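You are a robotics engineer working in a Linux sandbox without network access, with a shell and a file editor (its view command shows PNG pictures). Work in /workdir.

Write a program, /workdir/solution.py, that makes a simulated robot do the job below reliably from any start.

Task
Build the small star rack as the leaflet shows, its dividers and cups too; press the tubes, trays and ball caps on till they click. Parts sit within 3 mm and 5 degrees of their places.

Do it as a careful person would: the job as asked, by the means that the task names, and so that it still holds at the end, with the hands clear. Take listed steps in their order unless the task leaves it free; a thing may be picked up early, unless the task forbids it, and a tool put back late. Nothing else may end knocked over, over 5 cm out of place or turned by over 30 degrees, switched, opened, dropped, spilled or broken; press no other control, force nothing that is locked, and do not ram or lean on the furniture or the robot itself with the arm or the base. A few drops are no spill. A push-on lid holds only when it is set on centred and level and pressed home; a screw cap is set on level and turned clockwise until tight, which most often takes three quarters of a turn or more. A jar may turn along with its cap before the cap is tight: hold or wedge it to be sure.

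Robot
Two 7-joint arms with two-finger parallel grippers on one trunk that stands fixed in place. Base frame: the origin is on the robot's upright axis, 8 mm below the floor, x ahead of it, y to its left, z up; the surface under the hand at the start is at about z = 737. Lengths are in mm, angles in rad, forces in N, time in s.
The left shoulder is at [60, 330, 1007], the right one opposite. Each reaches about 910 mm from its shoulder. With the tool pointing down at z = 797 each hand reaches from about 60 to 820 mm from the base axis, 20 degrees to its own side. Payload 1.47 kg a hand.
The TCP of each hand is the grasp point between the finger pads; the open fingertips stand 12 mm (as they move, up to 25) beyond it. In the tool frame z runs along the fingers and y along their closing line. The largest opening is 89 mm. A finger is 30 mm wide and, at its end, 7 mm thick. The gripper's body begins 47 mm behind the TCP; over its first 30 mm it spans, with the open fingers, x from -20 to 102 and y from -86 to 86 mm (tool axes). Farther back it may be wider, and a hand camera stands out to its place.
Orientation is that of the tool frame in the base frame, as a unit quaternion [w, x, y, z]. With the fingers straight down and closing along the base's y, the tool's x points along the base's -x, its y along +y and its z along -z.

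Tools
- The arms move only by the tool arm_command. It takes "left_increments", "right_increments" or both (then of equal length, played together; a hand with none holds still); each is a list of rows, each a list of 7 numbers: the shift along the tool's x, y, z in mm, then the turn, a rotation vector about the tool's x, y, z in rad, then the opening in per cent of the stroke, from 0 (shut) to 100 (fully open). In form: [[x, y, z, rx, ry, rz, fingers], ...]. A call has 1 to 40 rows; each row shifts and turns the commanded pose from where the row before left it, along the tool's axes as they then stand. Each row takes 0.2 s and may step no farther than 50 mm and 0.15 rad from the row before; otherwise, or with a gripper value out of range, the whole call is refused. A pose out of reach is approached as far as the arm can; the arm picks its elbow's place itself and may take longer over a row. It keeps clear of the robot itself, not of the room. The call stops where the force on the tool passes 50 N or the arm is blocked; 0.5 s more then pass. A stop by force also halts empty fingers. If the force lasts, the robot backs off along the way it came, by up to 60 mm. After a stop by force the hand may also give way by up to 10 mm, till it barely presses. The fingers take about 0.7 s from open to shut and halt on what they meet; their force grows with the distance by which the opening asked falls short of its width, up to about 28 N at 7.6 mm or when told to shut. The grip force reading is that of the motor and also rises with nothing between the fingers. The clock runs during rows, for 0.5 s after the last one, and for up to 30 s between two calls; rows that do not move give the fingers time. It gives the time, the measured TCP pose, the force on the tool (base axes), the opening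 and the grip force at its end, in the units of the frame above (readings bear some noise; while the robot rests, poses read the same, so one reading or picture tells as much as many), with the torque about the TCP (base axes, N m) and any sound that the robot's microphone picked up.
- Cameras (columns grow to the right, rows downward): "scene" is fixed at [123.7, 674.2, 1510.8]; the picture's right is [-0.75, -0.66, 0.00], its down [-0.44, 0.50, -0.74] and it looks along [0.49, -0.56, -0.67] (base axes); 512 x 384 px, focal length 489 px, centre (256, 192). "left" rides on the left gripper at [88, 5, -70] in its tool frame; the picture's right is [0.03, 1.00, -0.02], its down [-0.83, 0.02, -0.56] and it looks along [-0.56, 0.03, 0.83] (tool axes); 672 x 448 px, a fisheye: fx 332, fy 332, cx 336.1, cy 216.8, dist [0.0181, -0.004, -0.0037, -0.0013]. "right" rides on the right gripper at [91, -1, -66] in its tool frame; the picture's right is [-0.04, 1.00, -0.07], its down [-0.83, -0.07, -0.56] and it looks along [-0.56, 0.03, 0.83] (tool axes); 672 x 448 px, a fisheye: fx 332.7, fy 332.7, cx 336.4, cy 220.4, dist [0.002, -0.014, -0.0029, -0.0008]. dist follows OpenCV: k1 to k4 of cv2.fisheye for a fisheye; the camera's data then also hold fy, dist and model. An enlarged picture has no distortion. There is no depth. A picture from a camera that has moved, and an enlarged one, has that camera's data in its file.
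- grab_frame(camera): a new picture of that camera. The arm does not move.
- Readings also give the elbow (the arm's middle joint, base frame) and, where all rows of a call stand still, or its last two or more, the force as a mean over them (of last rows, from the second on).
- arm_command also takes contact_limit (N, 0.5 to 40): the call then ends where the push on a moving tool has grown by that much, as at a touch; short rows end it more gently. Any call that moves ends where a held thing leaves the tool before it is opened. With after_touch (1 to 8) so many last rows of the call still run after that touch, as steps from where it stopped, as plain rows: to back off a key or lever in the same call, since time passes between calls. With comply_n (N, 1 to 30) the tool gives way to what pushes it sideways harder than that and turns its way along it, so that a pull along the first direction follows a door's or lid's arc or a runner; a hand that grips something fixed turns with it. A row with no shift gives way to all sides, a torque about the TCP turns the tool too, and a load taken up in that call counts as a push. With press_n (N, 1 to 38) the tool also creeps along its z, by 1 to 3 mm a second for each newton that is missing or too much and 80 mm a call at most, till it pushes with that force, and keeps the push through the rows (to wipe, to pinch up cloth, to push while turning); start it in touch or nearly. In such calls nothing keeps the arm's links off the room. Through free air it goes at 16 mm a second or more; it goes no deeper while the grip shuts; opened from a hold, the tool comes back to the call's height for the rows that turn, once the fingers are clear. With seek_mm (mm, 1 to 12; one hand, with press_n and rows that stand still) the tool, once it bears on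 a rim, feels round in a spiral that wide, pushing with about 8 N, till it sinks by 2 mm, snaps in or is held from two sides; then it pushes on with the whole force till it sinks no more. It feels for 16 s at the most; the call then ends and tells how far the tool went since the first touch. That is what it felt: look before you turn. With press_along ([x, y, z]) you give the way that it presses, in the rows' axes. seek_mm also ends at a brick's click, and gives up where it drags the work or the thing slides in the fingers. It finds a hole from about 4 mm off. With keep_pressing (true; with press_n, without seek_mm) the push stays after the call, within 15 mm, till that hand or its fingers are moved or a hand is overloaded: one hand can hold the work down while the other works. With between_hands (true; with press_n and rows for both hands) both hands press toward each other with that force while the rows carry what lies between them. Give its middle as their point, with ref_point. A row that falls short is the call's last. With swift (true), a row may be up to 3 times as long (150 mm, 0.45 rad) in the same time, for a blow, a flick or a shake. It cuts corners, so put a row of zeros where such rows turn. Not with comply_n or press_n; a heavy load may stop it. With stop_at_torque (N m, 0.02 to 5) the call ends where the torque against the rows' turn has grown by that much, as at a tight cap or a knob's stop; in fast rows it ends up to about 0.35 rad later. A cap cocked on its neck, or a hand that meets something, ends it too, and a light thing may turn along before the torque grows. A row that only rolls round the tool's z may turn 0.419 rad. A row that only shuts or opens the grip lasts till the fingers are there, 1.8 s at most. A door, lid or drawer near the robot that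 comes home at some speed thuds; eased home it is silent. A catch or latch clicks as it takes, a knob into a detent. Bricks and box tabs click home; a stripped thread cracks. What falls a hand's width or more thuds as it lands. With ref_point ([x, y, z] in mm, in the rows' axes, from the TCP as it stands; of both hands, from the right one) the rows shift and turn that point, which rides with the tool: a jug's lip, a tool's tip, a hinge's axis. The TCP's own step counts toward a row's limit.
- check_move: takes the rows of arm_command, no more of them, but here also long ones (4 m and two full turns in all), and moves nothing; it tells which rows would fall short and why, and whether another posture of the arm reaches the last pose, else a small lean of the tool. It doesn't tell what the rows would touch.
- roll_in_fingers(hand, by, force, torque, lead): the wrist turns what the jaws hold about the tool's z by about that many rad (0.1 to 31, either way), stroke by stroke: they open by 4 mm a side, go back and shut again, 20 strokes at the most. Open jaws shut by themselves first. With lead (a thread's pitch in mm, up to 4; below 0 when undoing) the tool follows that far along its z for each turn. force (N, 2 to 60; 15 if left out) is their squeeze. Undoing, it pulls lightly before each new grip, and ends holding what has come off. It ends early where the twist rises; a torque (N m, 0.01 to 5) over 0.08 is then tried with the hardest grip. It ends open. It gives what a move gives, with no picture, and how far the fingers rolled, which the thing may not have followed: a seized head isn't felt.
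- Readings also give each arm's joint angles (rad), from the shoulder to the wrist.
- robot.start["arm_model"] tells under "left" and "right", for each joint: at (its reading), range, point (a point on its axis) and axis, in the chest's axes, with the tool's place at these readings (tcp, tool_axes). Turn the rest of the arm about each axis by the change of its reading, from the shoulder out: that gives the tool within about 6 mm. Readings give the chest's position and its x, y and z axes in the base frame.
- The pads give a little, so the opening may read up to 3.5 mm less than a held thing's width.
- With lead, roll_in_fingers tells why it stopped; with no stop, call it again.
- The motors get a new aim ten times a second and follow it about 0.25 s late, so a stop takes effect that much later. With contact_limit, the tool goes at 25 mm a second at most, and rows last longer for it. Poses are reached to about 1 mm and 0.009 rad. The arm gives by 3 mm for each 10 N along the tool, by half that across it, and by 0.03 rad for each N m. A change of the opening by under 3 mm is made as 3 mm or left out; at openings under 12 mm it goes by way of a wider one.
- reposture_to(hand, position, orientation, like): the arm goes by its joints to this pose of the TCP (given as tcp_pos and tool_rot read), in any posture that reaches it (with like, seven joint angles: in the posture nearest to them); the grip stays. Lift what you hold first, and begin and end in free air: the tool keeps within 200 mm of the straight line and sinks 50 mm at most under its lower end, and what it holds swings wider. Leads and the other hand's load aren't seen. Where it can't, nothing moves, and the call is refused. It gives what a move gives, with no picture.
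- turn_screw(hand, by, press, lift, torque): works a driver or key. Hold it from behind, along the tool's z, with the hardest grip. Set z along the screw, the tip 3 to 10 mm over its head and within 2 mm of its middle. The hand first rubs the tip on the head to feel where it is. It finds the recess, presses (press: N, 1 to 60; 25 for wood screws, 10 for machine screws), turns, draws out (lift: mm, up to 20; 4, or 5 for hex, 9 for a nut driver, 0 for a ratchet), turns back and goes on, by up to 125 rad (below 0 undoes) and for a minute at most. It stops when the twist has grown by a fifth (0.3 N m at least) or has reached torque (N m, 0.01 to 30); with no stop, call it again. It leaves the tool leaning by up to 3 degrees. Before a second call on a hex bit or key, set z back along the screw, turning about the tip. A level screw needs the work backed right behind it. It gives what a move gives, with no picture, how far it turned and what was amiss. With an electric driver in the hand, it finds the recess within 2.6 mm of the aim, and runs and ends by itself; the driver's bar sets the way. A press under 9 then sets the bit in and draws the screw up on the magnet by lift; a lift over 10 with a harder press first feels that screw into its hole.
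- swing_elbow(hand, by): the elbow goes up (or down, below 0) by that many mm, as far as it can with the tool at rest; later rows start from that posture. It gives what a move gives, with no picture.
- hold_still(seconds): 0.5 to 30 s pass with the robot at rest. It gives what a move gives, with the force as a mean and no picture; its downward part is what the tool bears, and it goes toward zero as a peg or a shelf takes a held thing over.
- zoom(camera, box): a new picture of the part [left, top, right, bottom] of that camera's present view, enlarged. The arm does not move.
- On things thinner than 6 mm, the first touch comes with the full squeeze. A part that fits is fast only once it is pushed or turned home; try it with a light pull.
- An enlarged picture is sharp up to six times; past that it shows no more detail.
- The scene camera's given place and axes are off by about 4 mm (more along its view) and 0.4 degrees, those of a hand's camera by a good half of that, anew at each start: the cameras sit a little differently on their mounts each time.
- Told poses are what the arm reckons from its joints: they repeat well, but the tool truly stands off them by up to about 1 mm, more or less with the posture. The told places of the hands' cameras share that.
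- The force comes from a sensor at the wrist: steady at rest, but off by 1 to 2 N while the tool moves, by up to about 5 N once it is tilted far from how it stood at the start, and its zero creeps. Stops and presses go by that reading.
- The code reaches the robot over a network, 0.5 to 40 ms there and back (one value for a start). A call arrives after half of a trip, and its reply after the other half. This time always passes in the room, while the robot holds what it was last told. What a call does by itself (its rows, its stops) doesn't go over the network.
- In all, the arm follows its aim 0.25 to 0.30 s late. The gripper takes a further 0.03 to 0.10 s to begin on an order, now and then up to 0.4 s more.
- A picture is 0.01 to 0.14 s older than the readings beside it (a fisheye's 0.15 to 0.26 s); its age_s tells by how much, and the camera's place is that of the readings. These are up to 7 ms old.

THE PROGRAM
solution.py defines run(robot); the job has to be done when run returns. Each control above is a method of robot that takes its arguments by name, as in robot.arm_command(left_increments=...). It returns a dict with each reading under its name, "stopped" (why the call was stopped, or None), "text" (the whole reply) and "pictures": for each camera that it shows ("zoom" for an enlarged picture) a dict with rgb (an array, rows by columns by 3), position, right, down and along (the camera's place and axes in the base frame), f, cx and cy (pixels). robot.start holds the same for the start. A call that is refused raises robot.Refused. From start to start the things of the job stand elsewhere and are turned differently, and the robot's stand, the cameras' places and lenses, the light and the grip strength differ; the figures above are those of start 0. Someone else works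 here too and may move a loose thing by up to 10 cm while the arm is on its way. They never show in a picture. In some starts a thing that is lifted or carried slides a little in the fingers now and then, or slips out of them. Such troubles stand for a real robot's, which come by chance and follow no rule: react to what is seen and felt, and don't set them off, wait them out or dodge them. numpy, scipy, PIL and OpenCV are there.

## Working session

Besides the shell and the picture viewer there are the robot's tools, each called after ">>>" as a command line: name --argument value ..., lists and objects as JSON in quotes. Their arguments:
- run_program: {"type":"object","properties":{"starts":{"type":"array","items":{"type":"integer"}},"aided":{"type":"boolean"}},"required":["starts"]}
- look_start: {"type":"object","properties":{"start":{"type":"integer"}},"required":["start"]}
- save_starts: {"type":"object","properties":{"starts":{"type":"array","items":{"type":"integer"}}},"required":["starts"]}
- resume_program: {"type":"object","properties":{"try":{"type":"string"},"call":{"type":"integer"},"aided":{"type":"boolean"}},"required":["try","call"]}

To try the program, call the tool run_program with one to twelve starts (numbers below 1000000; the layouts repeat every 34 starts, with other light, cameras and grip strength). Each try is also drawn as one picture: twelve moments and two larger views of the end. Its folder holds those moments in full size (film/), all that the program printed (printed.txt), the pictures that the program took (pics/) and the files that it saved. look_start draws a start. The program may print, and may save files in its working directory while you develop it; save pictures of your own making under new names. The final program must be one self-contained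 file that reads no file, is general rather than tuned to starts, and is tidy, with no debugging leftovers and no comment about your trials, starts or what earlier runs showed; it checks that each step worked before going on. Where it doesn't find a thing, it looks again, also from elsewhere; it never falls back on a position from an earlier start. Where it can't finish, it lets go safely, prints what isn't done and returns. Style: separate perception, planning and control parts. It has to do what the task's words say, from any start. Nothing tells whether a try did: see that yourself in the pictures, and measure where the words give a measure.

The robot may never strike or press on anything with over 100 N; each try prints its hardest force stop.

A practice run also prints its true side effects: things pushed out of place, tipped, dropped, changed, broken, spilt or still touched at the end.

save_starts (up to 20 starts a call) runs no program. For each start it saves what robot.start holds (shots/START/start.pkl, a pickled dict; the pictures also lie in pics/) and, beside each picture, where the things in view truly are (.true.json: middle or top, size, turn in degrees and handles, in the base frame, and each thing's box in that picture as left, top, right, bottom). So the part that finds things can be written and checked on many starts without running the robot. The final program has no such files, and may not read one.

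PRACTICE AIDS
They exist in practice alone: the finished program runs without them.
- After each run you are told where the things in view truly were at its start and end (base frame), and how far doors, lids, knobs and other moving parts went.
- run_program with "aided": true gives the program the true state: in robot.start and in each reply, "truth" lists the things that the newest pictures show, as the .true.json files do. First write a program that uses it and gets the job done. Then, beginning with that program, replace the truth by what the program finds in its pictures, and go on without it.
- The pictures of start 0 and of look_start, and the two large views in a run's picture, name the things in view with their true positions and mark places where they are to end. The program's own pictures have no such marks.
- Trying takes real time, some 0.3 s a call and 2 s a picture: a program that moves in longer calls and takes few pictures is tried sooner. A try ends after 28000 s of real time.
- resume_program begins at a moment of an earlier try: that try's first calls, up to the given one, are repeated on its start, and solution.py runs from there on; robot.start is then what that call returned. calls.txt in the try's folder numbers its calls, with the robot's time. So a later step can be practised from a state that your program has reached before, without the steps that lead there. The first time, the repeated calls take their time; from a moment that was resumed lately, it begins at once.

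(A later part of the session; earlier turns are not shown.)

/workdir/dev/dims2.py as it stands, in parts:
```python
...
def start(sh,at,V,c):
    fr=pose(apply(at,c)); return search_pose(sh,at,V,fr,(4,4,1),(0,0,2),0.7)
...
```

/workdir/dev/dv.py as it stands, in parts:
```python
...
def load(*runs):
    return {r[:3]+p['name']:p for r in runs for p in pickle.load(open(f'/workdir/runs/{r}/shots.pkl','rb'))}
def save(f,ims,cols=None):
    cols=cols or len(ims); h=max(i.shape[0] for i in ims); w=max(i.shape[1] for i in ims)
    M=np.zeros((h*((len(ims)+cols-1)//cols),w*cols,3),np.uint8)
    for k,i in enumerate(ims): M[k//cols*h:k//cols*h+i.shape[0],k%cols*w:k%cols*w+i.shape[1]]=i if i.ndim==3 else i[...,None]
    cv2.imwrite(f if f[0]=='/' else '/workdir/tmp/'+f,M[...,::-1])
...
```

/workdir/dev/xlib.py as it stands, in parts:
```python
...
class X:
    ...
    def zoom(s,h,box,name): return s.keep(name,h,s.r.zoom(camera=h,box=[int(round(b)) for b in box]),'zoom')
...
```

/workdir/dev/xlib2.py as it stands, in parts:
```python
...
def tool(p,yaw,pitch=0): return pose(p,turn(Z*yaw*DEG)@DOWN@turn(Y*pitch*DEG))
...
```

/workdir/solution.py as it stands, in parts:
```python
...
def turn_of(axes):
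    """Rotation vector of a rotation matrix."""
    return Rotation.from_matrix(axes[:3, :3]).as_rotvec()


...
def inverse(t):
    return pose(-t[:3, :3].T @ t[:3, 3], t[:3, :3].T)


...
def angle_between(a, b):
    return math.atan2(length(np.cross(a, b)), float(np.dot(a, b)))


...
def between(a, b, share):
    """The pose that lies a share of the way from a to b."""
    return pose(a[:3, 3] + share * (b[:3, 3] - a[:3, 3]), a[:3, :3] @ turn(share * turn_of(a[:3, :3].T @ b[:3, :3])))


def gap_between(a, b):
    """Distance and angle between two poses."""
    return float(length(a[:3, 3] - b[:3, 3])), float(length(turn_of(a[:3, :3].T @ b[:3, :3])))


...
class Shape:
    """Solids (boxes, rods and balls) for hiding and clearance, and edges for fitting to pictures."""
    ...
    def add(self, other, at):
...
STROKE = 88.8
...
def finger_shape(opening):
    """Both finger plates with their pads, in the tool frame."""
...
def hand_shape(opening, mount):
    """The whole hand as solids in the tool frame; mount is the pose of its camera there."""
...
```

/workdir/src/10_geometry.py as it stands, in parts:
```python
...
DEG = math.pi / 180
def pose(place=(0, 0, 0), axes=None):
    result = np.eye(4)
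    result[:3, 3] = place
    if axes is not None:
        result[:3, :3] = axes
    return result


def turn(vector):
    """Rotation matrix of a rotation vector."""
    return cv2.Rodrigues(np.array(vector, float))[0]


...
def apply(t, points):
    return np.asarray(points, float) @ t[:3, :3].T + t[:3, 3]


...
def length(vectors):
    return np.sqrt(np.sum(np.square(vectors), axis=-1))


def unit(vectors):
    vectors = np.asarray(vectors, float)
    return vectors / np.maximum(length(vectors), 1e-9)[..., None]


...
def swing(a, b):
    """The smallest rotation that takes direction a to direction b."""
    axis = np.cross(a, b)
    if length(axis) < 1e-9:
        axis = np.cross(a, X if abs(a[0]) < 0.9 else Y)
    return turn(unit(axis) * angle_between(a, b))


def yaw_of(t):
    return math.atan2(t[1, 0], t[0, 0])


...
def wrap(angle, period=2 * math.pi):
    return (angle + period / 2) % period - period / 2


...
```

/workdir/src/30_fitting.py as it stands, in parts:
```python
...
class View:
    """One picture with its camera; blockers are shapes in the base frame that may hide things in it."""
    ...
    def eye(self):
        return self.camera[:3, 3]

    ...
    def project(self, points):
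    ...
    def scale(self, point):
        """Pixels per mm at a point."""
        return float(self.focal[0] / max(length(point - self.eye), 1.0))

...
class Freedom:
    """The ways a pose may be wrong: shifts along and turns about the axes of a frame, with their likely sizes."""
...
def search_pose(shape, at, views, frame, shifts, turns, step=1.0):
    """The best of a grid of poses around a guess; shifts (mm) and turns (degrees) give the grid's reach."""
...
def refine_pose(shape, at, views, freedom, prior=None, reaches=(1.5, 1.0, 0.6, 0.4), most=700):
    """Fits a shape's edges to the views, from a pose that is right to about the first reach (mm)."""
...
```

View /workdir/tmp/layouts.png

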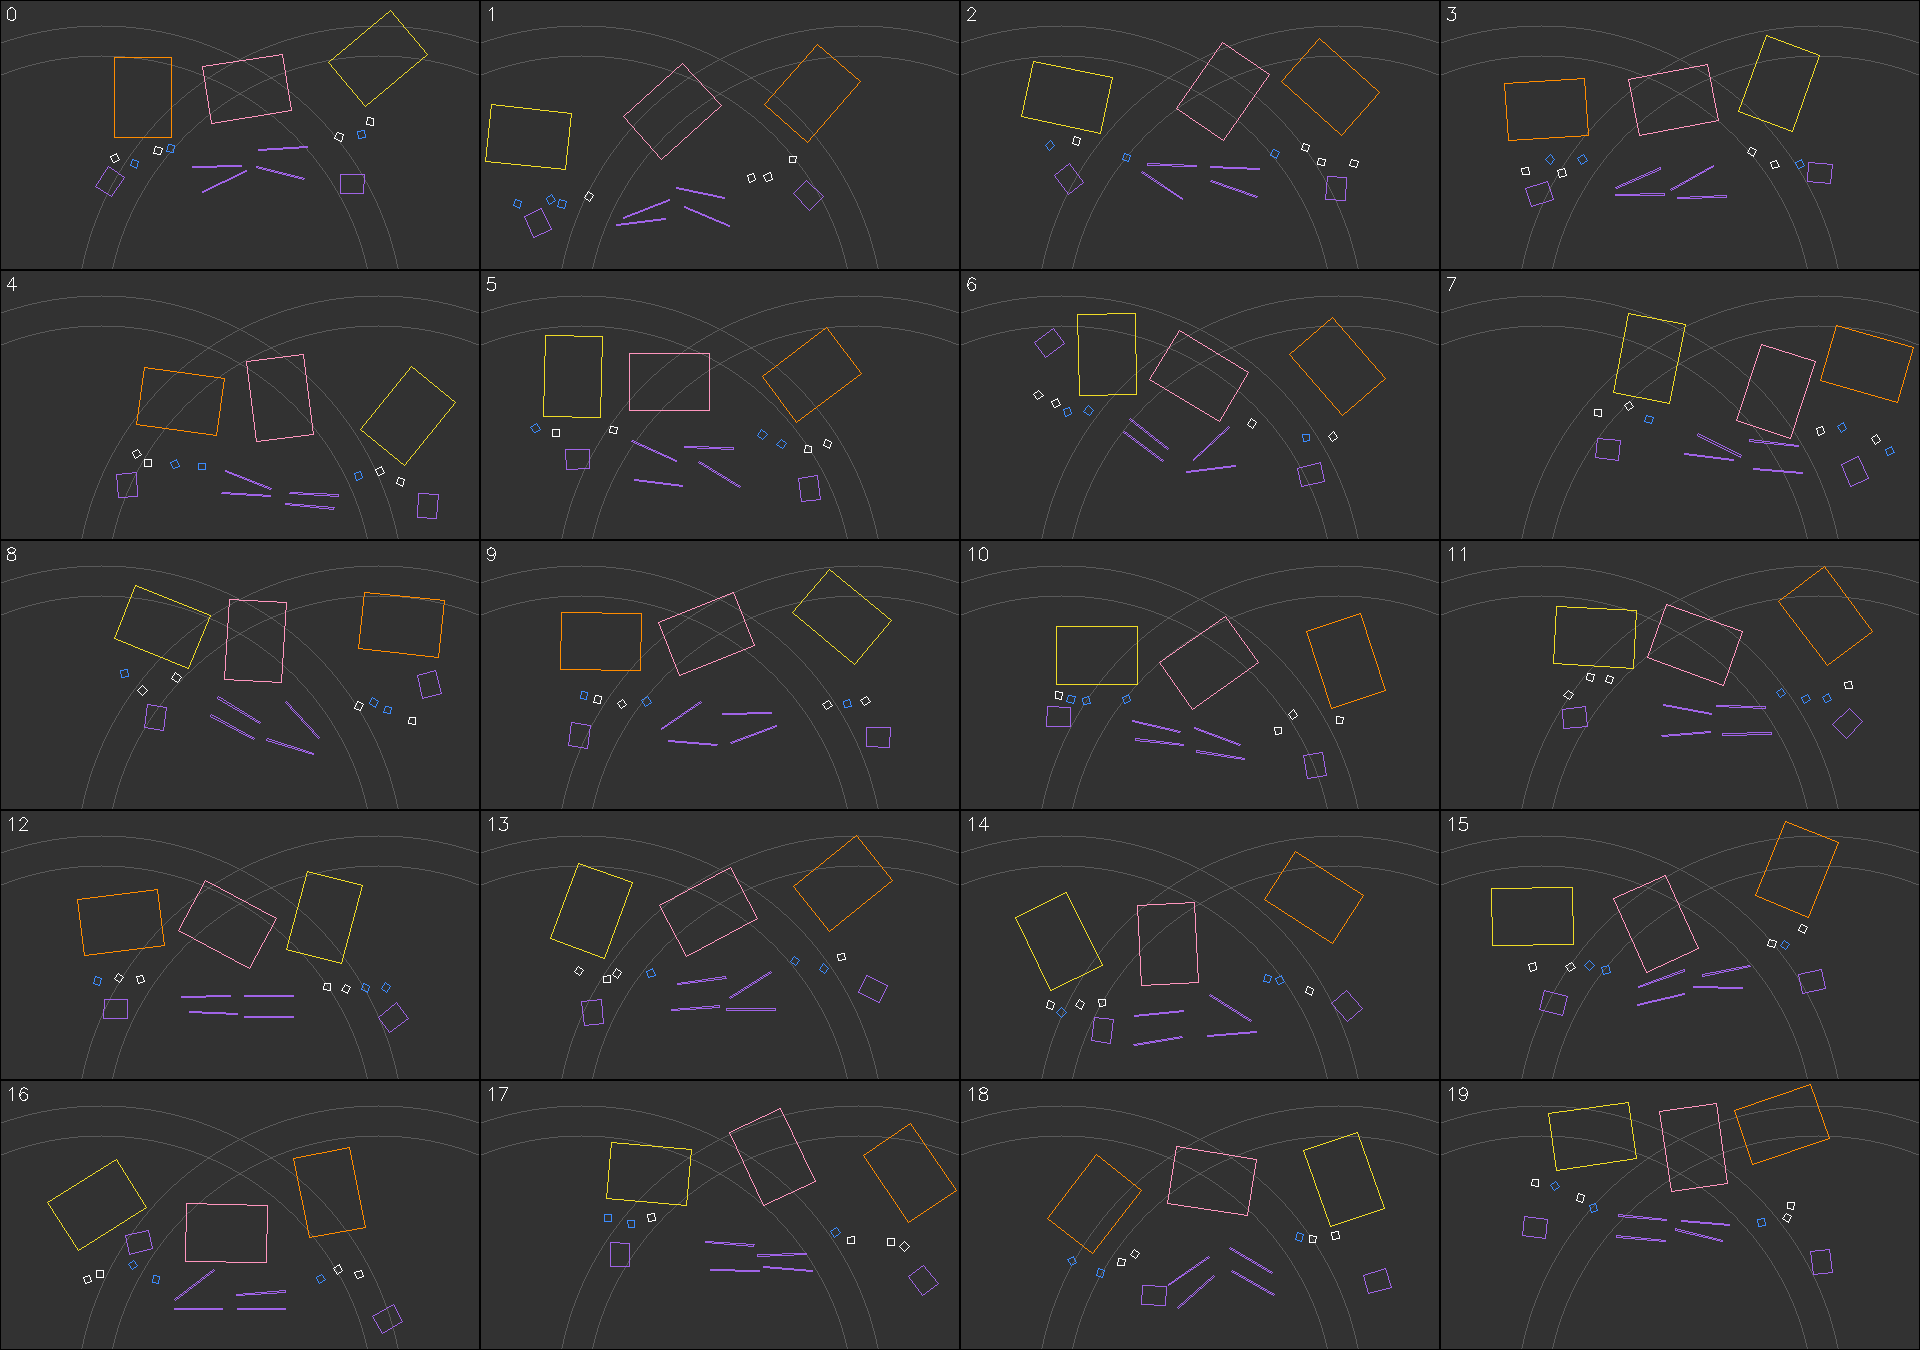

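```bash
cd /workdir; python -c "
import pickle,numpy as np
s=pickle.load(open('shots/0/start.pkl','rb'))
print([k for k in s]); 
for h in ('left','right'):
    m=s['arm_model'][h]
    print(h,type(m),m.keys() if isinstance(m,dict) else '')
    for k,v in m.items():
        if isinstance(v,list) and isinstance(v[0],dict):
            for j in v: print('  ',j)
        else: print('  ',k,v)
for i in range(20):
    s=pickle.load(open(f'shots/{i}/start.pkl','rb')); print(i,s['left_tcp_pos'],s['right_tcp_pos'],s['left_elbow'],s['right_elbow'],s['chest position'])
"
```

```text
['stopped', 'text', 't', 'left_tcp_pos', 'left_tool_rot', 'left_wrist_force', 'left_wrist_torque', 'left_opening', 'left_gripper_force', 'left_joint angles', 'left_elbow', 'right_tcp_pos', 'right_tool_rot', 'right_wrist_force', 'right_wrist_torque', 'right_opening', 'right_gripper_force', 'right_joint angles', 'right_elbow', 'chest position', 'chest axes', 'pictures', 'arm_model']
left <class 'dict'> dict_keys(['at', 'range', 'point', 'axis', 'slides', 'tcp', 'tool_axes'])
   at [0.46461, 0.01239, 0.13107, 1.87082, -0.00209, 1.25821, -2.54504]
   range [[-3.05433, 3.05433], [-2.02458, 2.05949], [-3.05433, 3.05433], [-0.05236, 3.15905], [-3.05433, 3.05433], [-1.65806, 3.10669], [-3.05433, 3.05433]]
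   point [[60.0, 330.0, 0.0], [60.0, 330.0, 0.0], [63.2, 328.4, 293.0], [106.7, 298.9, 292.3], [396.2, 102.6, 260.9], [396.2, 102.6, 260.9], [459.1, 59.9, 163.9]]
   axis [[0.0, 0.0, -1.0], [0.4481, 0.894, 0.0], [-0.0111, 0.0056, -0.9999], [0.5611, 0.8277, -0.0016], [-0.7874, 0.5344, 0.3073], [0.5617, 0.8274, 0.0004], [-0.0004, -0.0001, 1.0]]
   slides [False, False, False, False, False, False, False]
   tcp [459.1, 60.0, 14.1]
   tool_axes [[-1.0, -0.0002, -0.0004], [-0.0002, 1.0, 0.0001], [0.0004, 0.0001, -1.0]]
right <class 'dict'> dict_keys(['at', 'range', 'point', 'axis', 'slides', 'tcp', 'tool_axes'])
   at [1.43972, -0.77161, -1.00426, 2.12197, -0.63006, 1.51442, -2.50472]
   range [[-3.05433, 3.05433], [-2.02458, 2.05949], [-3.05433, 3.05433], [-0.05236, 3.15905], [-3.05433, 3.05433], [-1.65806, 3.10669], [-3.05433, 3.05433]]
   point [[60.0, -330.0, 0.0], [60.0, -330.0, 0.0], [33.3, -532.6, 210.0], [79.9, -518.3, 229.7], [384.9, -349.8, 272.8], [384.9, -349.8, 272.8], [446.0, -304.7, 175.8]]
   axis [[0.0, 0.0, 1.0], [-0.9914, 0.1306, 0.0], [-0.0911, -0.6913, 0.7168], [-0.4531, 0.6697, 0.5884], [0.8032, 0.5931, -0.0566], [-0.594, 0.8045, 0.0002], [-0.0003, 0.0, -1.0]]
   slides [False, False, False, False, False, False, False]
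   tcp [446.0, -304.7, 26.0]
   tool_axes [[-1.0, 0.0009, 0.0003], [0.0009, 1.0, 0.0], [-0.0003, 0.0, -1.0]]
0 [459.1, 59.8, 1021.0] [445.9, -304.7, 1033.0] [107.0, 299.0, 1298.8] [79.9, -518.0, 1237.1] [-0.1, 0.0, 1007.0]
1 [440.9, 142.2, 994.4] [455.2, -259.4, 1000.3] [69.9, 344.1, 1304.0] [103.8, -501.9, 1246.0] [0.0, -0.0, 1007.2]
2 [452.6, 95.7, 1032.2] [364.4, -283.5, 1104.1] [85.1, 312.0, 1302.9] [36.1, -523.1, 1233.0] [-0.1, -0.0, 1007.1]
3 [445.6, 122.4, 1023.4] [441.4, -271.2, 1052.2] [75.9, 333.0, 1303.9] [88.0, -502.9, 1247.9] [0.0, -0.0, 1007.0]
4 [386.7, 61.4, 1089.8] [473.5, -420.1, 1025.3] [55.8, 329.9, 1305.0] [73.0, -275.8, 1298.9] [-0.0, -0.1, 1007.0]
5 [435.8, 155.7, 1004.5] [455.0, -185.3, 1064.6] [57.9, 346.1, 1304.1] [115.9, -442.1, 1277.1] [-0.1, -0.1, 1006.9]
6 [374.8, 113.9, 1078.4] [609.4, -249.1, 993.9] [38.1, 376.2, 1300.0] [216.9, -416.0, 1245.1] [0.1, 0.1, 1007.2]
7 [462.5, -5.5, 1064.2] [440.3, -466.3, 1017.1] [140.1, 273.1, 1287.9] [72.0, -252.9, 1294.0] [0.1, -0.2, 1007.0]
8 [388.5, 51.1, 1071.8] [414.7, -336.3, 1066.6] [60.0, 324.9, 1304.8] [28.0, -502.9, 1246.9] [0.1, 0.0, 1007.1]
9 [436.9, 152.8, 1068.1] [390.3, -249.3, 1092.4] [61.9, 358.1, 1302.8] [86.9, -524.9, 1230.0] [-0.1, 0.1, 1007.0]
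10 [462.4, -5.4, 1016.1] [435.4, -458.7, 1104.4] [140.0, 274.0, 1288.0] [79.1, -235.1, 1288.1] [0.1, 0.0, 1007.0]
11 [457.4, 70.1, 1029.9] [444.7, -300.8, 1031.1] [100.0, 302.9, 1301.1] [81.1, -519.1, 1235.9] [0.0, -0.1, 1007.3]
12 [425.9, 180.7, 1075.8] [429.8, -172.3, 1043.2] [70.0, 415.0, 1292.2] [65.0, -395.0, 1297.0] [-0.1, 0.0, 1006.9]
13 [457.4, 70.9, 988.6] [433.9, -249.4, 1068.0] [105.2, 301.0, 1299.9] [91.9, -496.1, 1252.0] [-0.1, -0.0, 1007.1]
14 [510.4, 24.4, 1058.6] [365.1, -350.2, 1076.8] [169.0, 280.9, 1280.1] [28.1, -564.0, 1187.8] [0.1, 0.1, 1007.0]
15 [455.5, 80.4, 1044.2] [381.4, -262.4, 1057.4] [93.9, 306.9, 1302.1] [17.0, -480.0, 1260.9] [-0.1, -0.0, 1006.9]
16 [449.7, 109.6, 1033.4] [470.0, -327.0, 992.2] [78.9, 319.0, 1303.8] [84.0, -509.0, 1243.9] [0.1, -0.0, 1007.1]
17 [494.4, -0.8, 1043.3] [381.7, -387.1, 1084.0] [165.0, 270.1, 1279.2] [2.0, -203.9, 1270.1] [-0.0, 0.2, 1007.1]
18 [454.5, 88.3, 1008.8] [389.0, -251.0, 1058.1] [93.0, 310.0, 1302.0] [25.1, -470.1, 1267.1] [0.0, 0.0, 1006.9]
19 [380.4, 91.6, 1071.9] [393.7, -243.7, 1103.9] [48.0, 359.0, 1302.9] [85.8, -513.0, 1240.0] [-0.1, 0.0, 1007.1]
```

View /workdir/runs/008_start0/film.png

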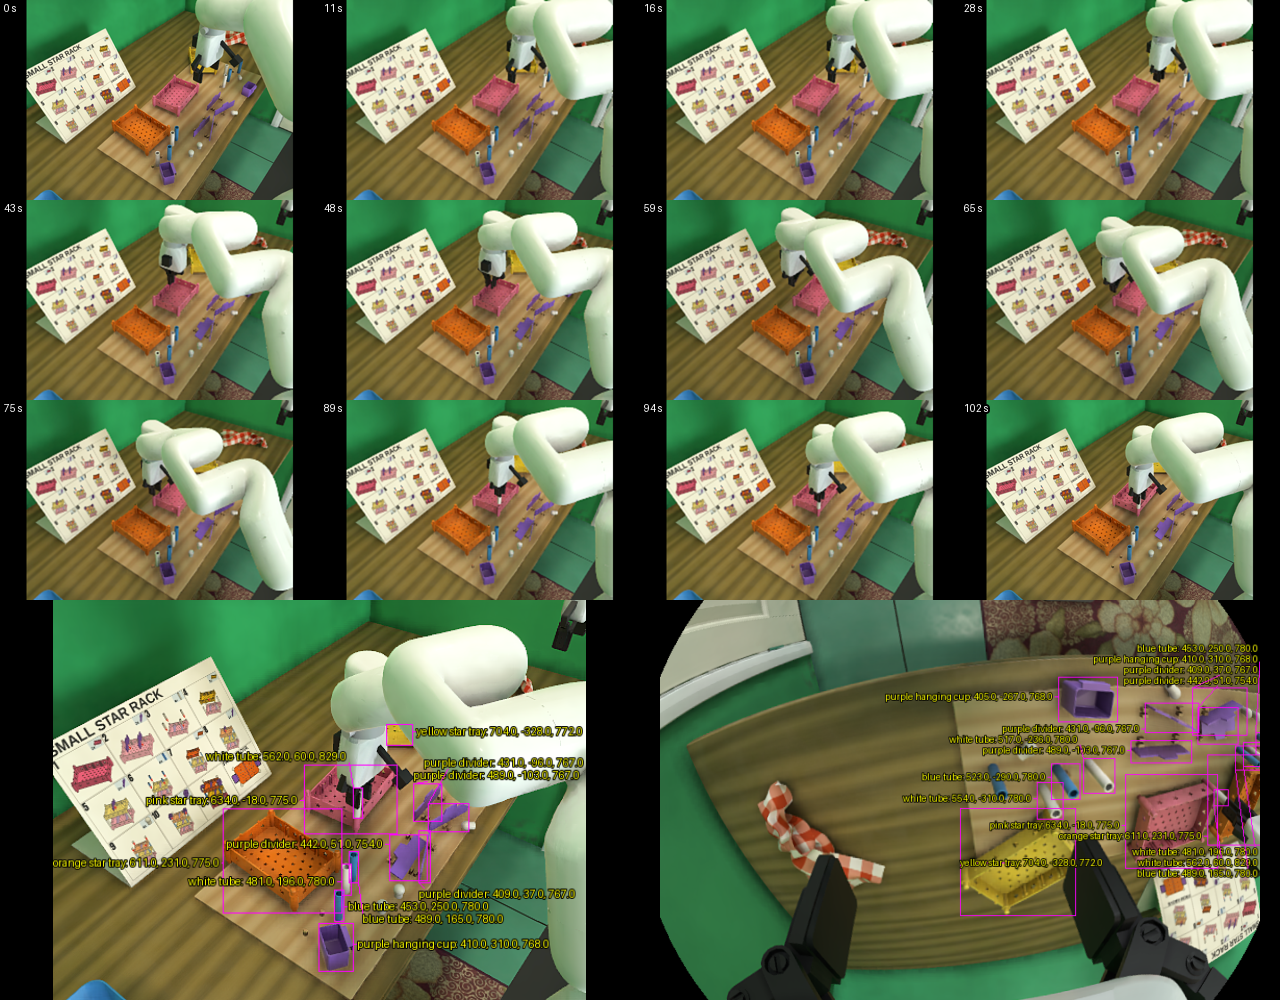

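```bash
cd /workdir; cat > src/50_kinematics.py <<'E'
# ======================================================================================
# PLANNING: what an arm can reach
# ======================================================================================

DOWN = np.diag([-1.0, 1.0, -1.0])


def tool_axes(way, spin):
    """Axes of a tool that points along a way; with the way straight down, spin 0 has its camera toward the robot."""
    return swing(-Z, unit(way)) @ turn(Z * spin) @ DOWN


def spin_of(tool):
    return yaw_of(swing(tool[:3, 2], -Z) @ tool[:3, :3] @ DOWN)


def many_turns(axis, angles):
    cross = np.cross(np.eye(3), axis)
    return np.eye(3) + np.sin(angles)[:, None, None] * cross + (1 - np.cos(angles))[:, None, None] * (cross @ cross)


class Chain:
    """An arm's joints. It is solved for many poses at once, always in the posture with the elbow on top."""

    def __init__(self, start, side):
        model = start["arm_model"][side]
        chest = pose(start["chest position"], np.transpose(start["chest axes"]))
        self.points = apply(chest, model["point"])
        self.axes = unit(np.array(model["axis"]) @ chest[:3, :3].T)
        self.zero, self.limits = np.array(model["at"]), np.array(model["range"])
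        self.tool = chest @ pose(model["tcp"], np.transpose(model["tool_axes"]))
        self.shoulder = self.points[0]
        self.span = length(self.points[3] - self.points[1]) + length(self.points[4] - self.points[3])
        self.handed = -np.sign(self.axes[0, 2])

    def forward(self, joints):
        """Tool poses, and a point on the axis and the axis of each joint."""
        motion = np.tile(np.eye(4), (len(joints), 1, 1))
        points, axes = np.empty((2, len(joints), 7, 3))
        for k, (point, axis) in enumerate(zip(self.points, self.axes)):
            points[:, k], axes[:, k] = motion[:, :3, :3] @ point + motion[:, :3, 3], motion[:, :3, :3] @ axis
            step = np.tile(np.eye(4), (len(joints), 1, 1))
            step[:, :3, :3] = many_turns(axis, joints[:, k] - self.zero[k])
            step[:, :3, 3] = point - step[:, :3, :3] @ point
            motion = motion @ step
        return motion @ self.tool, points, axes

    def bearing(self, tools):
        """Direction from the shoulder to the flange, seen from above."""
        way = tools[..., :3, 3] - 150 * tools[..., :3, 2] - self.shoulder
        return np.arctan2(way[..., 1], way[..., 0])

    def solve(self, tools):
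        """Joint angles for tool poses, and by how much (about in mm) they miss them."""
        joints = np.tile([0, 0.3, 0, 1.8, 0, 1.2, 0], (len(tools), 1))
        joints[:, 0] = -self.handed * self.bearing(tools)
        free = np.array([1, 1, 0, 1, 1, 1, 1])
        for round_ in range(24):
            reached, points, axes = self.forward(joints)
            if round_ < 2:
                across, along = (np.sum(tools[:, :3, 0] * reached[:, :3, k], 1) for k in (1, 0))
                joints[:, 6] += np.arctan2(across, along) * np.sum(axes[:, 6] * reached[:, :3, 2], 1)
                continue
            twist = Rotation.from_matrix(tools[:, :3, :3] @ reached[:, :3, :3].transpose(0, 2, 1)).as_rotvec()
            miss = np.hstack([tools[:, :3, 3] - reached[:, :3, 3], 250 * twist])
            slopes = np.concatenate([np.cross(axes, reached[:, None, :3, 3] - points), 250 * axes], 2) * free[:, None]
            normal = slopes @ slopes.transpose(0, 2, 1) + 15.0 ** 2 * np.eye(7)
            change = np.linalg.solve(normal, slopes @ miss[..., None])[..., 0]
            joints += change / np.maximum(np.abs(change).max(1, keepdims=True) / 0.4, 1)
            joints[:, 3] = np.minimum(joints[:, 3], 2.7)
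        joints[:, 6] = wrap(joints[:, 6])
        return joints, length(miss)

    def strain(self, tools):
        """A cost for each tool pose, infinite out of reach, and points along the wrist and the forearm."""
        joints, miss = self.solve(tools)
        points = self.forward(joints)[1]
        stretch = length(points[:, 4] - self.shoulder) / self.span
        room = np.minimum(joints - self.limits[:, 0], self.limits[:, 1] - joints).min(1)
        cost = (np.maximum(stretch - 0.86, 0) / 0.08) ** 2 + (np.maximum(0.42 - stretch, 0) / 0.05) ** 2
        cost += (np.maximum(0.6 - room, 0) / 0.35) ** 2 + (joints[:, 4] / 1.2) ** 2 + (np.maximum(joints[:, 5] - 1.9, 0) / 0.4) ** 2
        cost[(miss > 1) | (stretch > 0.98) | (room < 0.12)] = np.inf
        wrist, elbow = points[:, 4], points[:, 3]
        knuckle = tools[:, :3, 3] - 245 * tools[:, :3, 2]
        return cost, np.stack([knuckle, wrist] + [wrist + share * (elbow - wrist) for share in (0.25, 0.5, 0.75)], 1)

    def winding(self, tool, last_joint):
        """The tool's spin, counted so that it changes without a jump over the last joint's whole range."""
        guess = self.bearing(tool) + self.handed * last_joint + math.pi
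        return guess + wrap(spin_of(tool) - guess)
E
cat > dev/t_kin.py <<'E'
exec(open('/workdir/dev/dv.py').read())
s=pickle.load(open('/workdir/shots/0/start.pkl','rb'))
for side in ('left','right'):
    c=Chain(s,side); print(side,c.span,c.handed)
    for i in (1,2,7):
        t=pickle.load(open(f'/workdir/shots/{i}/start.pkl','rb')); q=np.array(t[side+'_joint angles']); T=c.forward(q[None])[0][0]
        print(T[:3,3],t[side+'_tcp_pos'],q,c.solve(T[None]),c.winding(T,q[6])/DEG)
    sg=1 if side=='left' else -1
    tools=np.array([pose((560,sg*100,900),tool_axes(-Z,a*DEG)) for a in range(0,360,45)]); q,m=c.solve(tools); print(q,m,[round(c.winding(t,k[6])/DEG) for t,k in zip(tools,q)])
c=Chain(s,'left')
for z in (790,960,1070):
  for tilt in (0,15,30,45,60,85):
    ds=np.arange(150,950,10); tools=np.array([pose((60+d,330,z),tool_axes((math.sin(tilt*DEG),0,-math.cos(tilt*DEG)),math.pi)) for d in ds]); t0=time.time(); cost,_=c.strain(tools); ok=ds[np.isfinite(cost)]; good=ds[cost<1]
    print(z,tilt,ok.min(),ok.max(),len(ok)==(ok.max()-ok.min())//10+1,good.min(),good.max(),round(time.time()-t0,3))
E
python dev/t_kin.py
```

```text
left 648.819908737973 1.0
[440.42 142.75 994.17] [440.9, 142.2, 994.4] [ 0.81 -0.18 -0.33  2.14 -0.06  1.17 -2.63] (array([[ 0.46, -0.17,  0.  ,  2.14, -0.  ,  1.17, -2.68]]), array([0.])) -0.004090447472125569
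[ 452.33   95.59 1032.51] [452.6, 95.7, 1032.2] [ 0.43 -0.07  0.11  1.94  0.01  1.28 -2.61] (array([[ 0.54, -0.07,  0.  ,  1.94,  0.  ,  1.28, -2.6 ]]), array([0.])) -0.03234263037423006
[ 462.33   -5.64 1063.92] [462.5, -5.5, 1064.2] [ 0.5   0.16  0.21  1.57 -0.03  1.41 -2.42] (array([[ 0.69,  0.16,  0.  ,  1.57,  0.  ,  1.41, -2.45]]), array([0.])) -0.05470649452297686
[[ 0.43  0.33  0.    1.81 -0.    1.   -2.71]
 [ 0.43  0.33  0.    1.81 -0.    1.   -1.93]
 [ 0.43  0.33  0.    1.81 -0.    1.   -1.14]
 [ 0.43  0.33  0.    1.81 -0.    1.   -0.35]
 [ 0.43  0.33  0.    1.81 -0.    1.    0.43]
 [ 0.43  0.33  0.    1.81 -0.    1.    1.22]
 [ 0.43  0.33  0.    1.81 -0.    1.    2.  ]
 [ 0.43  0.33  0.    1.81 -0.    1.    2.79]] [0. 0. 0. 0. 0. 0. 0. 0.] [0, 45, 90, 135, 180, 225, 270, 315]
right 648.787898113575 -1.0
[ 455.14 -259.85 1000.21] [455.2, -259.4, 1000.3] [ 1.56 -0.71 -1.09  2.16 -0.63  1.4  -2.43] (array([[ 0.18, -0.25,  0.  ,  2.2 , -0.  ,  1.19, -2.97]]), array([0.])) 360.005832535311
[ 364.22 -282.86 1104.13] [364.4, -283.5, 1104.1] [ 1.28 -0.84 -0.67  2.13 -0.48  1.72 -2.42] (array([[ 0.15, -0.56,  0.  ,  2.16,  0.  ,  1.55, -2.99]]), array([0.])) 360.14165266368286
[ 439.88 -465.86 1016.69] [440.3, -466.3, 1017.1] [-1.23 -0.36  0.77  2.15  0.26  1.27  2.57] (array([[-0.34, -0.25,  0.  ,  2.16,  0.  ,  1.23,  2.8 ]]), array([0.])) -0.14008708684616963
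[[ 0.43  0.33  0.    1.81  0.    1.   -2.71]
 [ 0.43  0.33  0.    1.81  0.    1.    2.79]
 [ 0.43  0.33  0.    1.81  0.    1.    2.  ]
 [ 0.43  0.33  0.    1.81  0.    1.    1.22]
 [ 0.43  0.33  0.    1.81  0.    1.    0.43]
 [ 0.43  0.33  0.    1.81  0.    1.   -0.35]
 [ 0.43  0.33  0.    1.81  0.    1.   -1.14]
 [ 0.43  0.33  0.    1.81  0.    1.   -1.93]] [0. 0. 0. 0. 0. 0. 0. 0.] [360, 45, 90, 135, 180, 225, 270, 315]
790 0 350 710 True 350 680 0.019
790 15 410 770 True 410 740 0.019
790 30 460 820 True 460 790 0.018
790 45 480 850 True 480 830 0.019
790 60 470 860 True 470 840 0.019Traceback (most recent call last):
  File "/workdir/dev/t_kin.py", line 14, in <module>
    print(z,tilt,ok.min(),ok.max(),len(ok)==(ok.max()-ok.min())//10+1,good.min(),good.max(),round(time.time()-t0,3))
                 ~~~~~~^^
    return umr_minimum(a, axis, None, out, keepdims, initial, where)
ValueError: zero-size array to reduction operation minimum which has no identity
```

```bash
cd /workdir; sed -i 's/joints\[:, 3\] = np.minimum(joints\[:, 3\], 2.7)/joints[:, 3] = np.maximum(joints[:, 3], 0.5)/' src/50_kinematics.py; sed -i 's/^    print(z,tilt,ok.min/    if len(good): print(z,tilt,ok.min/' dev/t_kin.py; python dev/t_kin.py | tail -18; python - <<'E'
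exec(open('/workdir/dev/dv.py').read())
s=pickle.load(open('/workdir/shots/0/start.pkl','rb')); c=Chain(s,'left')
for az in (0,30,60,90):
  for d in (450,550,650,750):
    t=85*DEG; tools=np.array([pose((60+d,330,1030),tool_axes((math.sin(t)*math.cos(az*DEG),math.sin(t)*math.sin(az*DEG),-math.cos(t)),az*DEG+a)) for a in (math.pi,0)]); q,m=c.solve(tools); print(az,d,q[0],m[0].round(1),q[1,6].round(2),c.strain(tools)[0])
E
```

```text
 [ 0.43  0.33  0.    1.81  0.    1.   -0.35]
 [ 0.43  0.33  0.    1.81  0.    1.   -1.14]
 [ 0.43  0.33  0.    1.81  0.    1.   -1.93]] [0. 0. 0. 0. 0. 0. 0. 0.] [360, 45, 90, 135, 180, 225, 270, 315]
790 0 250 710 True 330 680 0.018
790 15 310 770 True 390 740 0.018
790 30 360 820 True 440 790 0.018
790 45 370 850 True 460 830 0.019
790 60 400 860 True 460 840 0.018
960 0 150 670 True 230 650 0.018
960 15 150 740 True 320 720 0.018
960 30 300 810 True 410 780 0.018
960 45 390 850 True 470 830 0.018
960 60 430 880 True 500 860 0.018
1070 0 150 630 True 150 600 0.019
1070 15 150 700 True 150 670 0.018
1070 30 150 770 True 260 750 0.018
1070 45 200 830 True 400 800 0.018
1070 60 380 870 True 470 840 0.018
0 450 [-0.   -0.53  0.    2.79  3.14  0.61 -3.14] 0.0 -0.0 [inf inf]
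0 550 [-0.   -0.15  0.    2.47  3.14  0.67 -3.14] 0.0 -0.0 [inf inf]
0 650 [-0.    0.16  0.    2.11  3.14  0.61 -3.14] 0.0 -0.0 [inf inf]
0 750 [-0.    0.47  0.    1.66  3.14  0.48 -3.14] 0.0 -0.0 [inf inf]
30 450 [ 0.35 -0.4   0.    2.76 -2.05  1.03  2.46] 0.0 -0.68 [3.57 3.56]
30 550 [ 0.25 -0.06  0.    2.43 -2.14  0.97  2.51] 0.0 -0.63 [3.21 3.19]
30 650 [ 0.19  0.23  0.    2.07 -2.16  0.9   2.47] 0.0 -0.67 [3.25 3.24]
30 750 [ 0.14  0.53  0.    1.64 -2.11  0.8   2.35] 0.0 -0.79 [3.1  3.09]
60 450 [ 0.57 -0.02  0.    2.41 -1.48  1.54  2.38] 0.0 -0.76 [1.51 1.51]
60 550 [ 0.44  0.23  0.    2.09 -1.56  1.45  2.32] 0.0 -0.82 [1.69 1.69]
60 650 [ 0.36  0.5   0.    1.71 -1.6   1.39  2.21] 0.0 -0.94 [1.77 1.77]
60 750 [ 0.3   0.84  0.    1.18 -1.59  1.33  2.01] 0.0 -1.13 [2.43 2.43]
90 450 [ 0.55  0.35  0.    1.91 -1.13  1.92  2.36] 0.0 -0.78 [0.9 0.9]
90 550 [ 0.46  0.63  0.    1.51 -1.24  1.9   2.21] 0.0 -0.93 [1.06 1.06]
90 650 [ 0.4   1.03  0.    0.85 -1.35  1.92  1.94] 0.0 -1.2 [3.33 3.34]
90 750 [ 0.35  1.66  0.    0.5  -1.53  1.9   1.44] 313.5 -1.7 [inf inf]
```

```bash
cd /workdir; python - <<'E'
import re
p='/workdir/src/50_kinematics.py'; s=open(p).read()
s=s.replace("""(np.maximum(joints[:, 5] - 1.9, 0) / 0.4) ** 2
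        cost[(miss > 1) | (stretch > 0.98) | (room < 0.12)] = np.inf""","""(np.maximum(joints[:, 5] - 1.9, 0) / 0.4) ** 2
        cost += (np.maximum(0.55 - joints[:, 5], 0) / 0.25) ** 2
        cost[(miss > 1) | (stretch > 0.98) | (room < 0.12) | (joints[:, 5] < 0.15) | (np.abs(joints[:, 4]) > 2)] = np.inf""")
open(p,'w').write(s)
E
cat > src/70_arm.py <<'E'
# ======================================================================================
# CONTROL: one arm with its hand and camera
# ======================================================================================

class Trouble(Exception):
    """A step did not go as planned."""


class Arm:
    def __init__(self, robot, side):
        self.robot, self.side = robot, side
        self.chain = Chain(robot.start, side)
        self.sounds = []
        self.read(robot.start)
        self.aim, self.asked = self.at, STROKE
        self.lens = View(robot.start["pictures"][side])
        self.told_mount = inverse(self.at) @ self.lens.told
        self.mount = calibrate_mount(self.lens, self.told_mount, self.opening)

    def read(self, reply):
        w, x, y, z = reply[self.side + "_tool_rot"]
        self.at = pose(reply[self.side + "_tcp_pos"], Rotation.from_quat([x, y, z, w]).as_matrix())
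        self.opening = reply[self.side + "_opening"]
        self.squeeze = reply[self.side + "_gripper_force"]
        self.force = np.array(reply[self.side + "_wrist_force"])
        self.joints = np.array(reply[self.side + "_joint angles"])
        self.elbow = np.array(reply[self.side + "_elbow"])
        self.stopped = reply["stopped"]
        if reply.get("heard"):
            self.sounds.append(str(reply["heard"]))

    def rows(self, poses):
        moves = [inverse(a) @ b for a, b in zip([self.aim] + poses, poses)]
        return [[float(value) for value in (*move[:3, 3], *turn_of(move), 100 * self.asked / STROKE)] for move in moves]

    def command(self, poses, **options):
        """Plays poses, one to a row, and tells whether all of them were played."""
        for first in range(0, len(poses), 40):
            batch = poses[first:first + 40]
            self.read(self.robot.arm_command(**{self.side + "_increments": self.rows(batch)}, **options))
            if self.stopped:
                self.aim = self.at
                return False
            self.aim = batch[-1]
        return True

    def spaced(self, waypoints, step):
        poses = []
        for a, b in zip([self.aim] + waypoints, waypoints):
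            distance, angle = gap_between(a, b)
            count = math.ceil(max(distance / step, angle / min(0.14, step / 150)) - 1e-3)
            poses += [between(a, b, (k + 1) / count) for k in range(count)]
        return poses

    def move(self, waypoints, step=45.0):
        """Goes through free air, step mm to a row, and tells whether the hand got there."""
        if not self.command(self.spaced(waypoints, step) + waypoints[-1:]):
            return False
        if gap_between(self.at, self.aim)[0] > 1.5:
            self.command([self.aim] * 2)
        distance, angle = gap_between(self.at, waypoints[-1])
        arrived = distance < 3 and angle < 0.03
        self.aim = between(self.aim, self.at, 0.35) if arrived else self.at
        return arrived

    def set_opening(self, width):
        if abs(width - self.asked) > 0.5:
            self.asked = width
            self.command([self.aim])

    def look(self, target=None, radius=60.0):
        """A picture of the hand's camera, enlarged around a target if one is given."""
        picture = None
        if target is not None:
            self.lens.camera = self.at @ self.mount
            middle, half = self.lens.project(target), max(radius * self.lens.scale(target), 40)
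            box = np.clip([middle - half, middle + half], 0, self.lens.size)
            if (box[1] - box[0]).min() > half:
                picture = self.robot.zoom(camera=self.side, box=[int(value) for value in box.ravel()])["pictures"]["zoom"]
        if picture is None:
            picture = self.robot.grab_frame(camera=self.side)["pictures"][self.side]
        view = View(picture, inverse(self.told_mount) @ self.mount)
        view.tool = view.told @ inverse(self.told_mount)
        view.blockers = Shape().add(hand_shape(self.opening, self.mount), view.tool)
        return view


E
cat >> src/30_fitting.py <<'E'
def calibrate_mount(view, mount, opening):
    """The true pose of a hand's camera in the tool frame, from where its picture shows the fingers."""
    view.camera, fingers = mount, finger_shape(opening)
    found = search_pose(fingers, np.eye(4), [view], mount, (5, 5, 11), (0, 0, 0), 0.6)
    fit = refine_pose(fingers, found, [view], Freedom(mount, [2, 2, 4], [0.15] * 3), np.eye(4), (0.8, 0.6, 0.4))
    return inverse(fit.at) @ mount if fit.support > 0.5 else mount


E
echo >> src/50_kinematics.py; echo >> src/50_kinematics.py
cat > dev/x3.py <<'E'
import pickle,time
np.set_printoptions(precision=2,suppress=True,linewidth=170)
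def glide(arm,goal):
    q=arm.chain.solve(np.array([arm.aim,goal]))[0]; a=arm.chain.winding(arm.aim,arm.joints[6]); b=arm.chain.winding(goal,q[1,6]); n=int(max(2,abs(b-a)/.13+2,length(goal[:3,3]-arm.aim[:3,3])/40+1,angle_between(goal[:3,2],arm.aim[:3,2])/.1))
    return [pose(arm.aim[:3,3]+s*(goal[:3,3]-arm.aim[:3,3]),tool_axes(arm.aim[:3,2]+s*(goal[:3,2]-arm.aim[:3,2]),a+s*(b-a))) for s in np.arange(1,n+1)/n]
def run(robot):
    t0=time.time(); arms={s:Arm(robot,s) for s in ('left','right')}; out=[]; truth={}
    class Tap:
        def __getattr__(s,k):
            def f(**kw):
                r=getattr(robot,k)(**kw)
                for t in r.get('truth') or []: truth[(t['name'],tuple(t['centre']))]=t
                s.last=r
                return r
            return f
    tap=Tap()
    for a in arms.values(): a.robot=tap
    def park(a,sg): a.move(glide(a,pose((330,sg*480,1100),tool_axes(-Z,math.pi))))
    park(arms['right'],-1)
    for side,sg in (('left',1),('right',-1)):
        a=arms[side]; a.set_opening(0.0)
        for x,y in ((430,380),(620,380),(620,130),(430,130)):
            R=tool_axes((math.sin(.45),0,-math.cos(.45)),math.pi); T=pose(np.array((x,sg*y,1100))-R@a.mount[:3,3],R)
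            ok=a.move(glide(a,T)); v=a.look(); print(side,ok,a.stopped,a.at[:3,3],a.joints,a.elbow,a.chain.solve(T[None])[0][0])
            p=dict(tap.last['pictures'][side]); out.append(dict(picture=p,side=side,opening=a.opening,told=a.told_mount,mount=a.mount))
        park(a,sg)
    print(robot.check_move(right_increments=[[0,0,10,0,0,0,100]]).keys(),robot.check_move(right_increments=[[0,0,10,0,0,0,100]])['text'])
    sc=tap.grab_frame(camera='scene')['pictures']['scene']
    pickle.dump(dict(views=out,scene=dict(sc),truth=list(truth.values()),start={k:v for k,v in robot.start.items() if k!='pictures'}),open('survey.pkl','wb')); print('wall',time.time()-t0,'sim',tap.last.get('t'),len(truth))
E
cat src/*.py dev/x3.py > solution.py
```

```text
(no output)
```

>>> run_program --starts '[0]' --aided true

```text
start 0: the program ran to its end; ended at 34 s after 24 calls; force stops 0; side effects: none; picture: runs/009_start0/film.png
truly, at the start (base frame, mm): pink star tray middle [632.0, -16.0, 775.0], turned 99.0 degrees; purple divider middle [446.0, 55.0, 767.0], turned -179.0 degrees; purple divider middle [411.0, 37.0, 767.0], turned -155.0 degrees; purple divider middle [489.0, -103.0, 767.0], turned -177.0 degrees; purple divider middle [431.0, -96.0, 767.0], turned 166.0 degrees; purple hanging cup middle [410.0, 310.0, 768.0], turned 56.0 degrees; purple hanging cup middle [405.0, -267.0, 768.0], turned -1.0 degrees; yellow star tray middle [703.0, -328.0, 772.0], turned 130.0 degrees; orange star tray middle [611.0, 231.0, 775.0], turned 0.0 degrees; white tube middle [554.0, -310.0, 780.0], turned -96.0 degrees; white tube middle [484.0, 195.0, 780.0], turned -15.0 degrees; white tube middle [467.0, 297.0, 780.0], turned -154.0 degrees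; white tube middle [517.0, -236.0, 780.0], turned -20.0 degrees; blue tube middle [453.0, 251.0, 780.0], turned 70.0 degrees; blue tube middle [523.0, -289.0, 780.0], turned 96.0 degrees; blue tube middle [489.0, 165.0, 780.0], turned -101.0 degrees
truly, at the end (base frame, mm): pink star tray middle [632.0, -16.0, 775.0], turned 99.0 degrees; purple divider middle [446.0, 55.0, 767.0], turned -179.0 degrees; purple divider middle [411.0, 37.0, 767.0], turned -155.0 degrees; purple divider middle [489.0, -103.0, 767.0], turned -177.0 degrees; purple divider middle [431.0, -96.0, 767.0], turned 166.0 degrees; purple hanging cup middle [410.0, 310.0, 768.0], turned 56.0 degrees; purple hanging cup middle [405.0, -267.0, 768.0], turned -1.0 degrees; yellow star tray middle [703.0, -328.0, 772.0], turned 130.0 degrees; orange star tray middle [611.0, 231.0, 775.0], turned 0.0 degrees; white tube middle [554.0, -310.0, 780.0], turned -96.0 degrees; white tube middle [484.0, 195.0, 780.0], turned -15.0 degrees; white tube middle [467.0, 297.0, 780.0], turned -154.0 degrees; white tube middle [517.0, -236.0, 780.0], turned -20.0 degrees; blue tube middle [453.0, 251.0, 780.0], turned 70.0 degrees; blue tube middle [523.0, -289.0, 780.0], turned 96.0 degrees; blue tube middle [489.0, 165.0, 780.0], turned -101.0 degrees
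left True None [ 381.7  384.9 1000.7] [-0.26 -0.9   0.04  2.8   0.18  0.81 -0.32] [-128.9  278.  1231. ] [-0.22 -0.9   0.    2.81  0.13  0.8  -0.29]
left True None [ 571.7  383.9 1000.8] [-0.25 -0.15  0.13  2.27  0.13  0.58 -0.21] [  68.  325. 1305.] [-0.12 -0.15  0.    2.28  0.1   0.57 -0.19]
left True None [ 570.5  133.6 1000.9] [-0.1  -0.03  0.51  2.12 -0.27  0.65  0.59] [  99.1  308.  1301. ] [ 0.41 -0.03  0.    2.12 -0.29  0.65  0.61]
left True None [380.8 134.5 999.9] [ 0.12 -0.7   0.5   2.63  0.11  0.76  0.52] [ -96.   323.9 1260. ] [ 0.67 -0.61  0.    2.62 -0.38  0.81  0.89]
right True None [ 379.7 -380.4 1004.8] [ 0.27 -0.99 -0.41  2.78 -0.43  0.88  0.16] [-145.9 -407.9 1206.7] [-0.21 -0.91  0.    2.8   0.12  0.82 -0.27]
right True None [ 570.  -380.6 1004.3] [ 0.56 -0.21 -0.65  2.28 -0.14  0.59  0.  ] [  60.8 -366.9 1301.9] [-0.11 -0.16  0.    2.28  0.09  0.58 -0.18]
right True None [ 568.7 -130.6 1003.5] [ 0.67 -0.03 -0.25  2.12 -0.31  0.66  0.62] [ 100.1 -314.1 1302.1] [ 0.42 -0.03  0.    2.12 -0.29  0.66  0.62]
right True None [ 379.5 -131.1 1003.2] [ 0.78 -0.61 -0.08  2.6  -0.45  0.84  0.95] [ -26.  -420.1 1277.2] [ 0.69 -0.61  0.    2.6  -0.39  0.82  0.9 ]
dict_keys(['stopped', 'text', 'every row is in reach', 'truth', 'pictures']) every row is in reach
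wall 33.2601797580719 sim None 16
```

```bash
cd /workdir; cat >> dev/dv.py <<'E'
def survey(run):
    d=pickle.load(open(f'/workdir/runs/{run}/survey.pkl','rb')); views=[]
    for o in d['views']:
        v=View(o['picture'],inverse(o['told'])@o['mount']); v.tool=v.told@inverse(o['told']); v.blockers=Shape().add(hand_shape(o['opening'],o['mount']),v.tool); v.side=o['side']; views.append(v)
    return views,d
E
python - <<'E'
exec(open('/workdir/dev/dv.py').read())
views,d=survey('009_start0'); save('a.png',[v.rgb for v in views[:6]],3)
E
```

```text
(no output)
```

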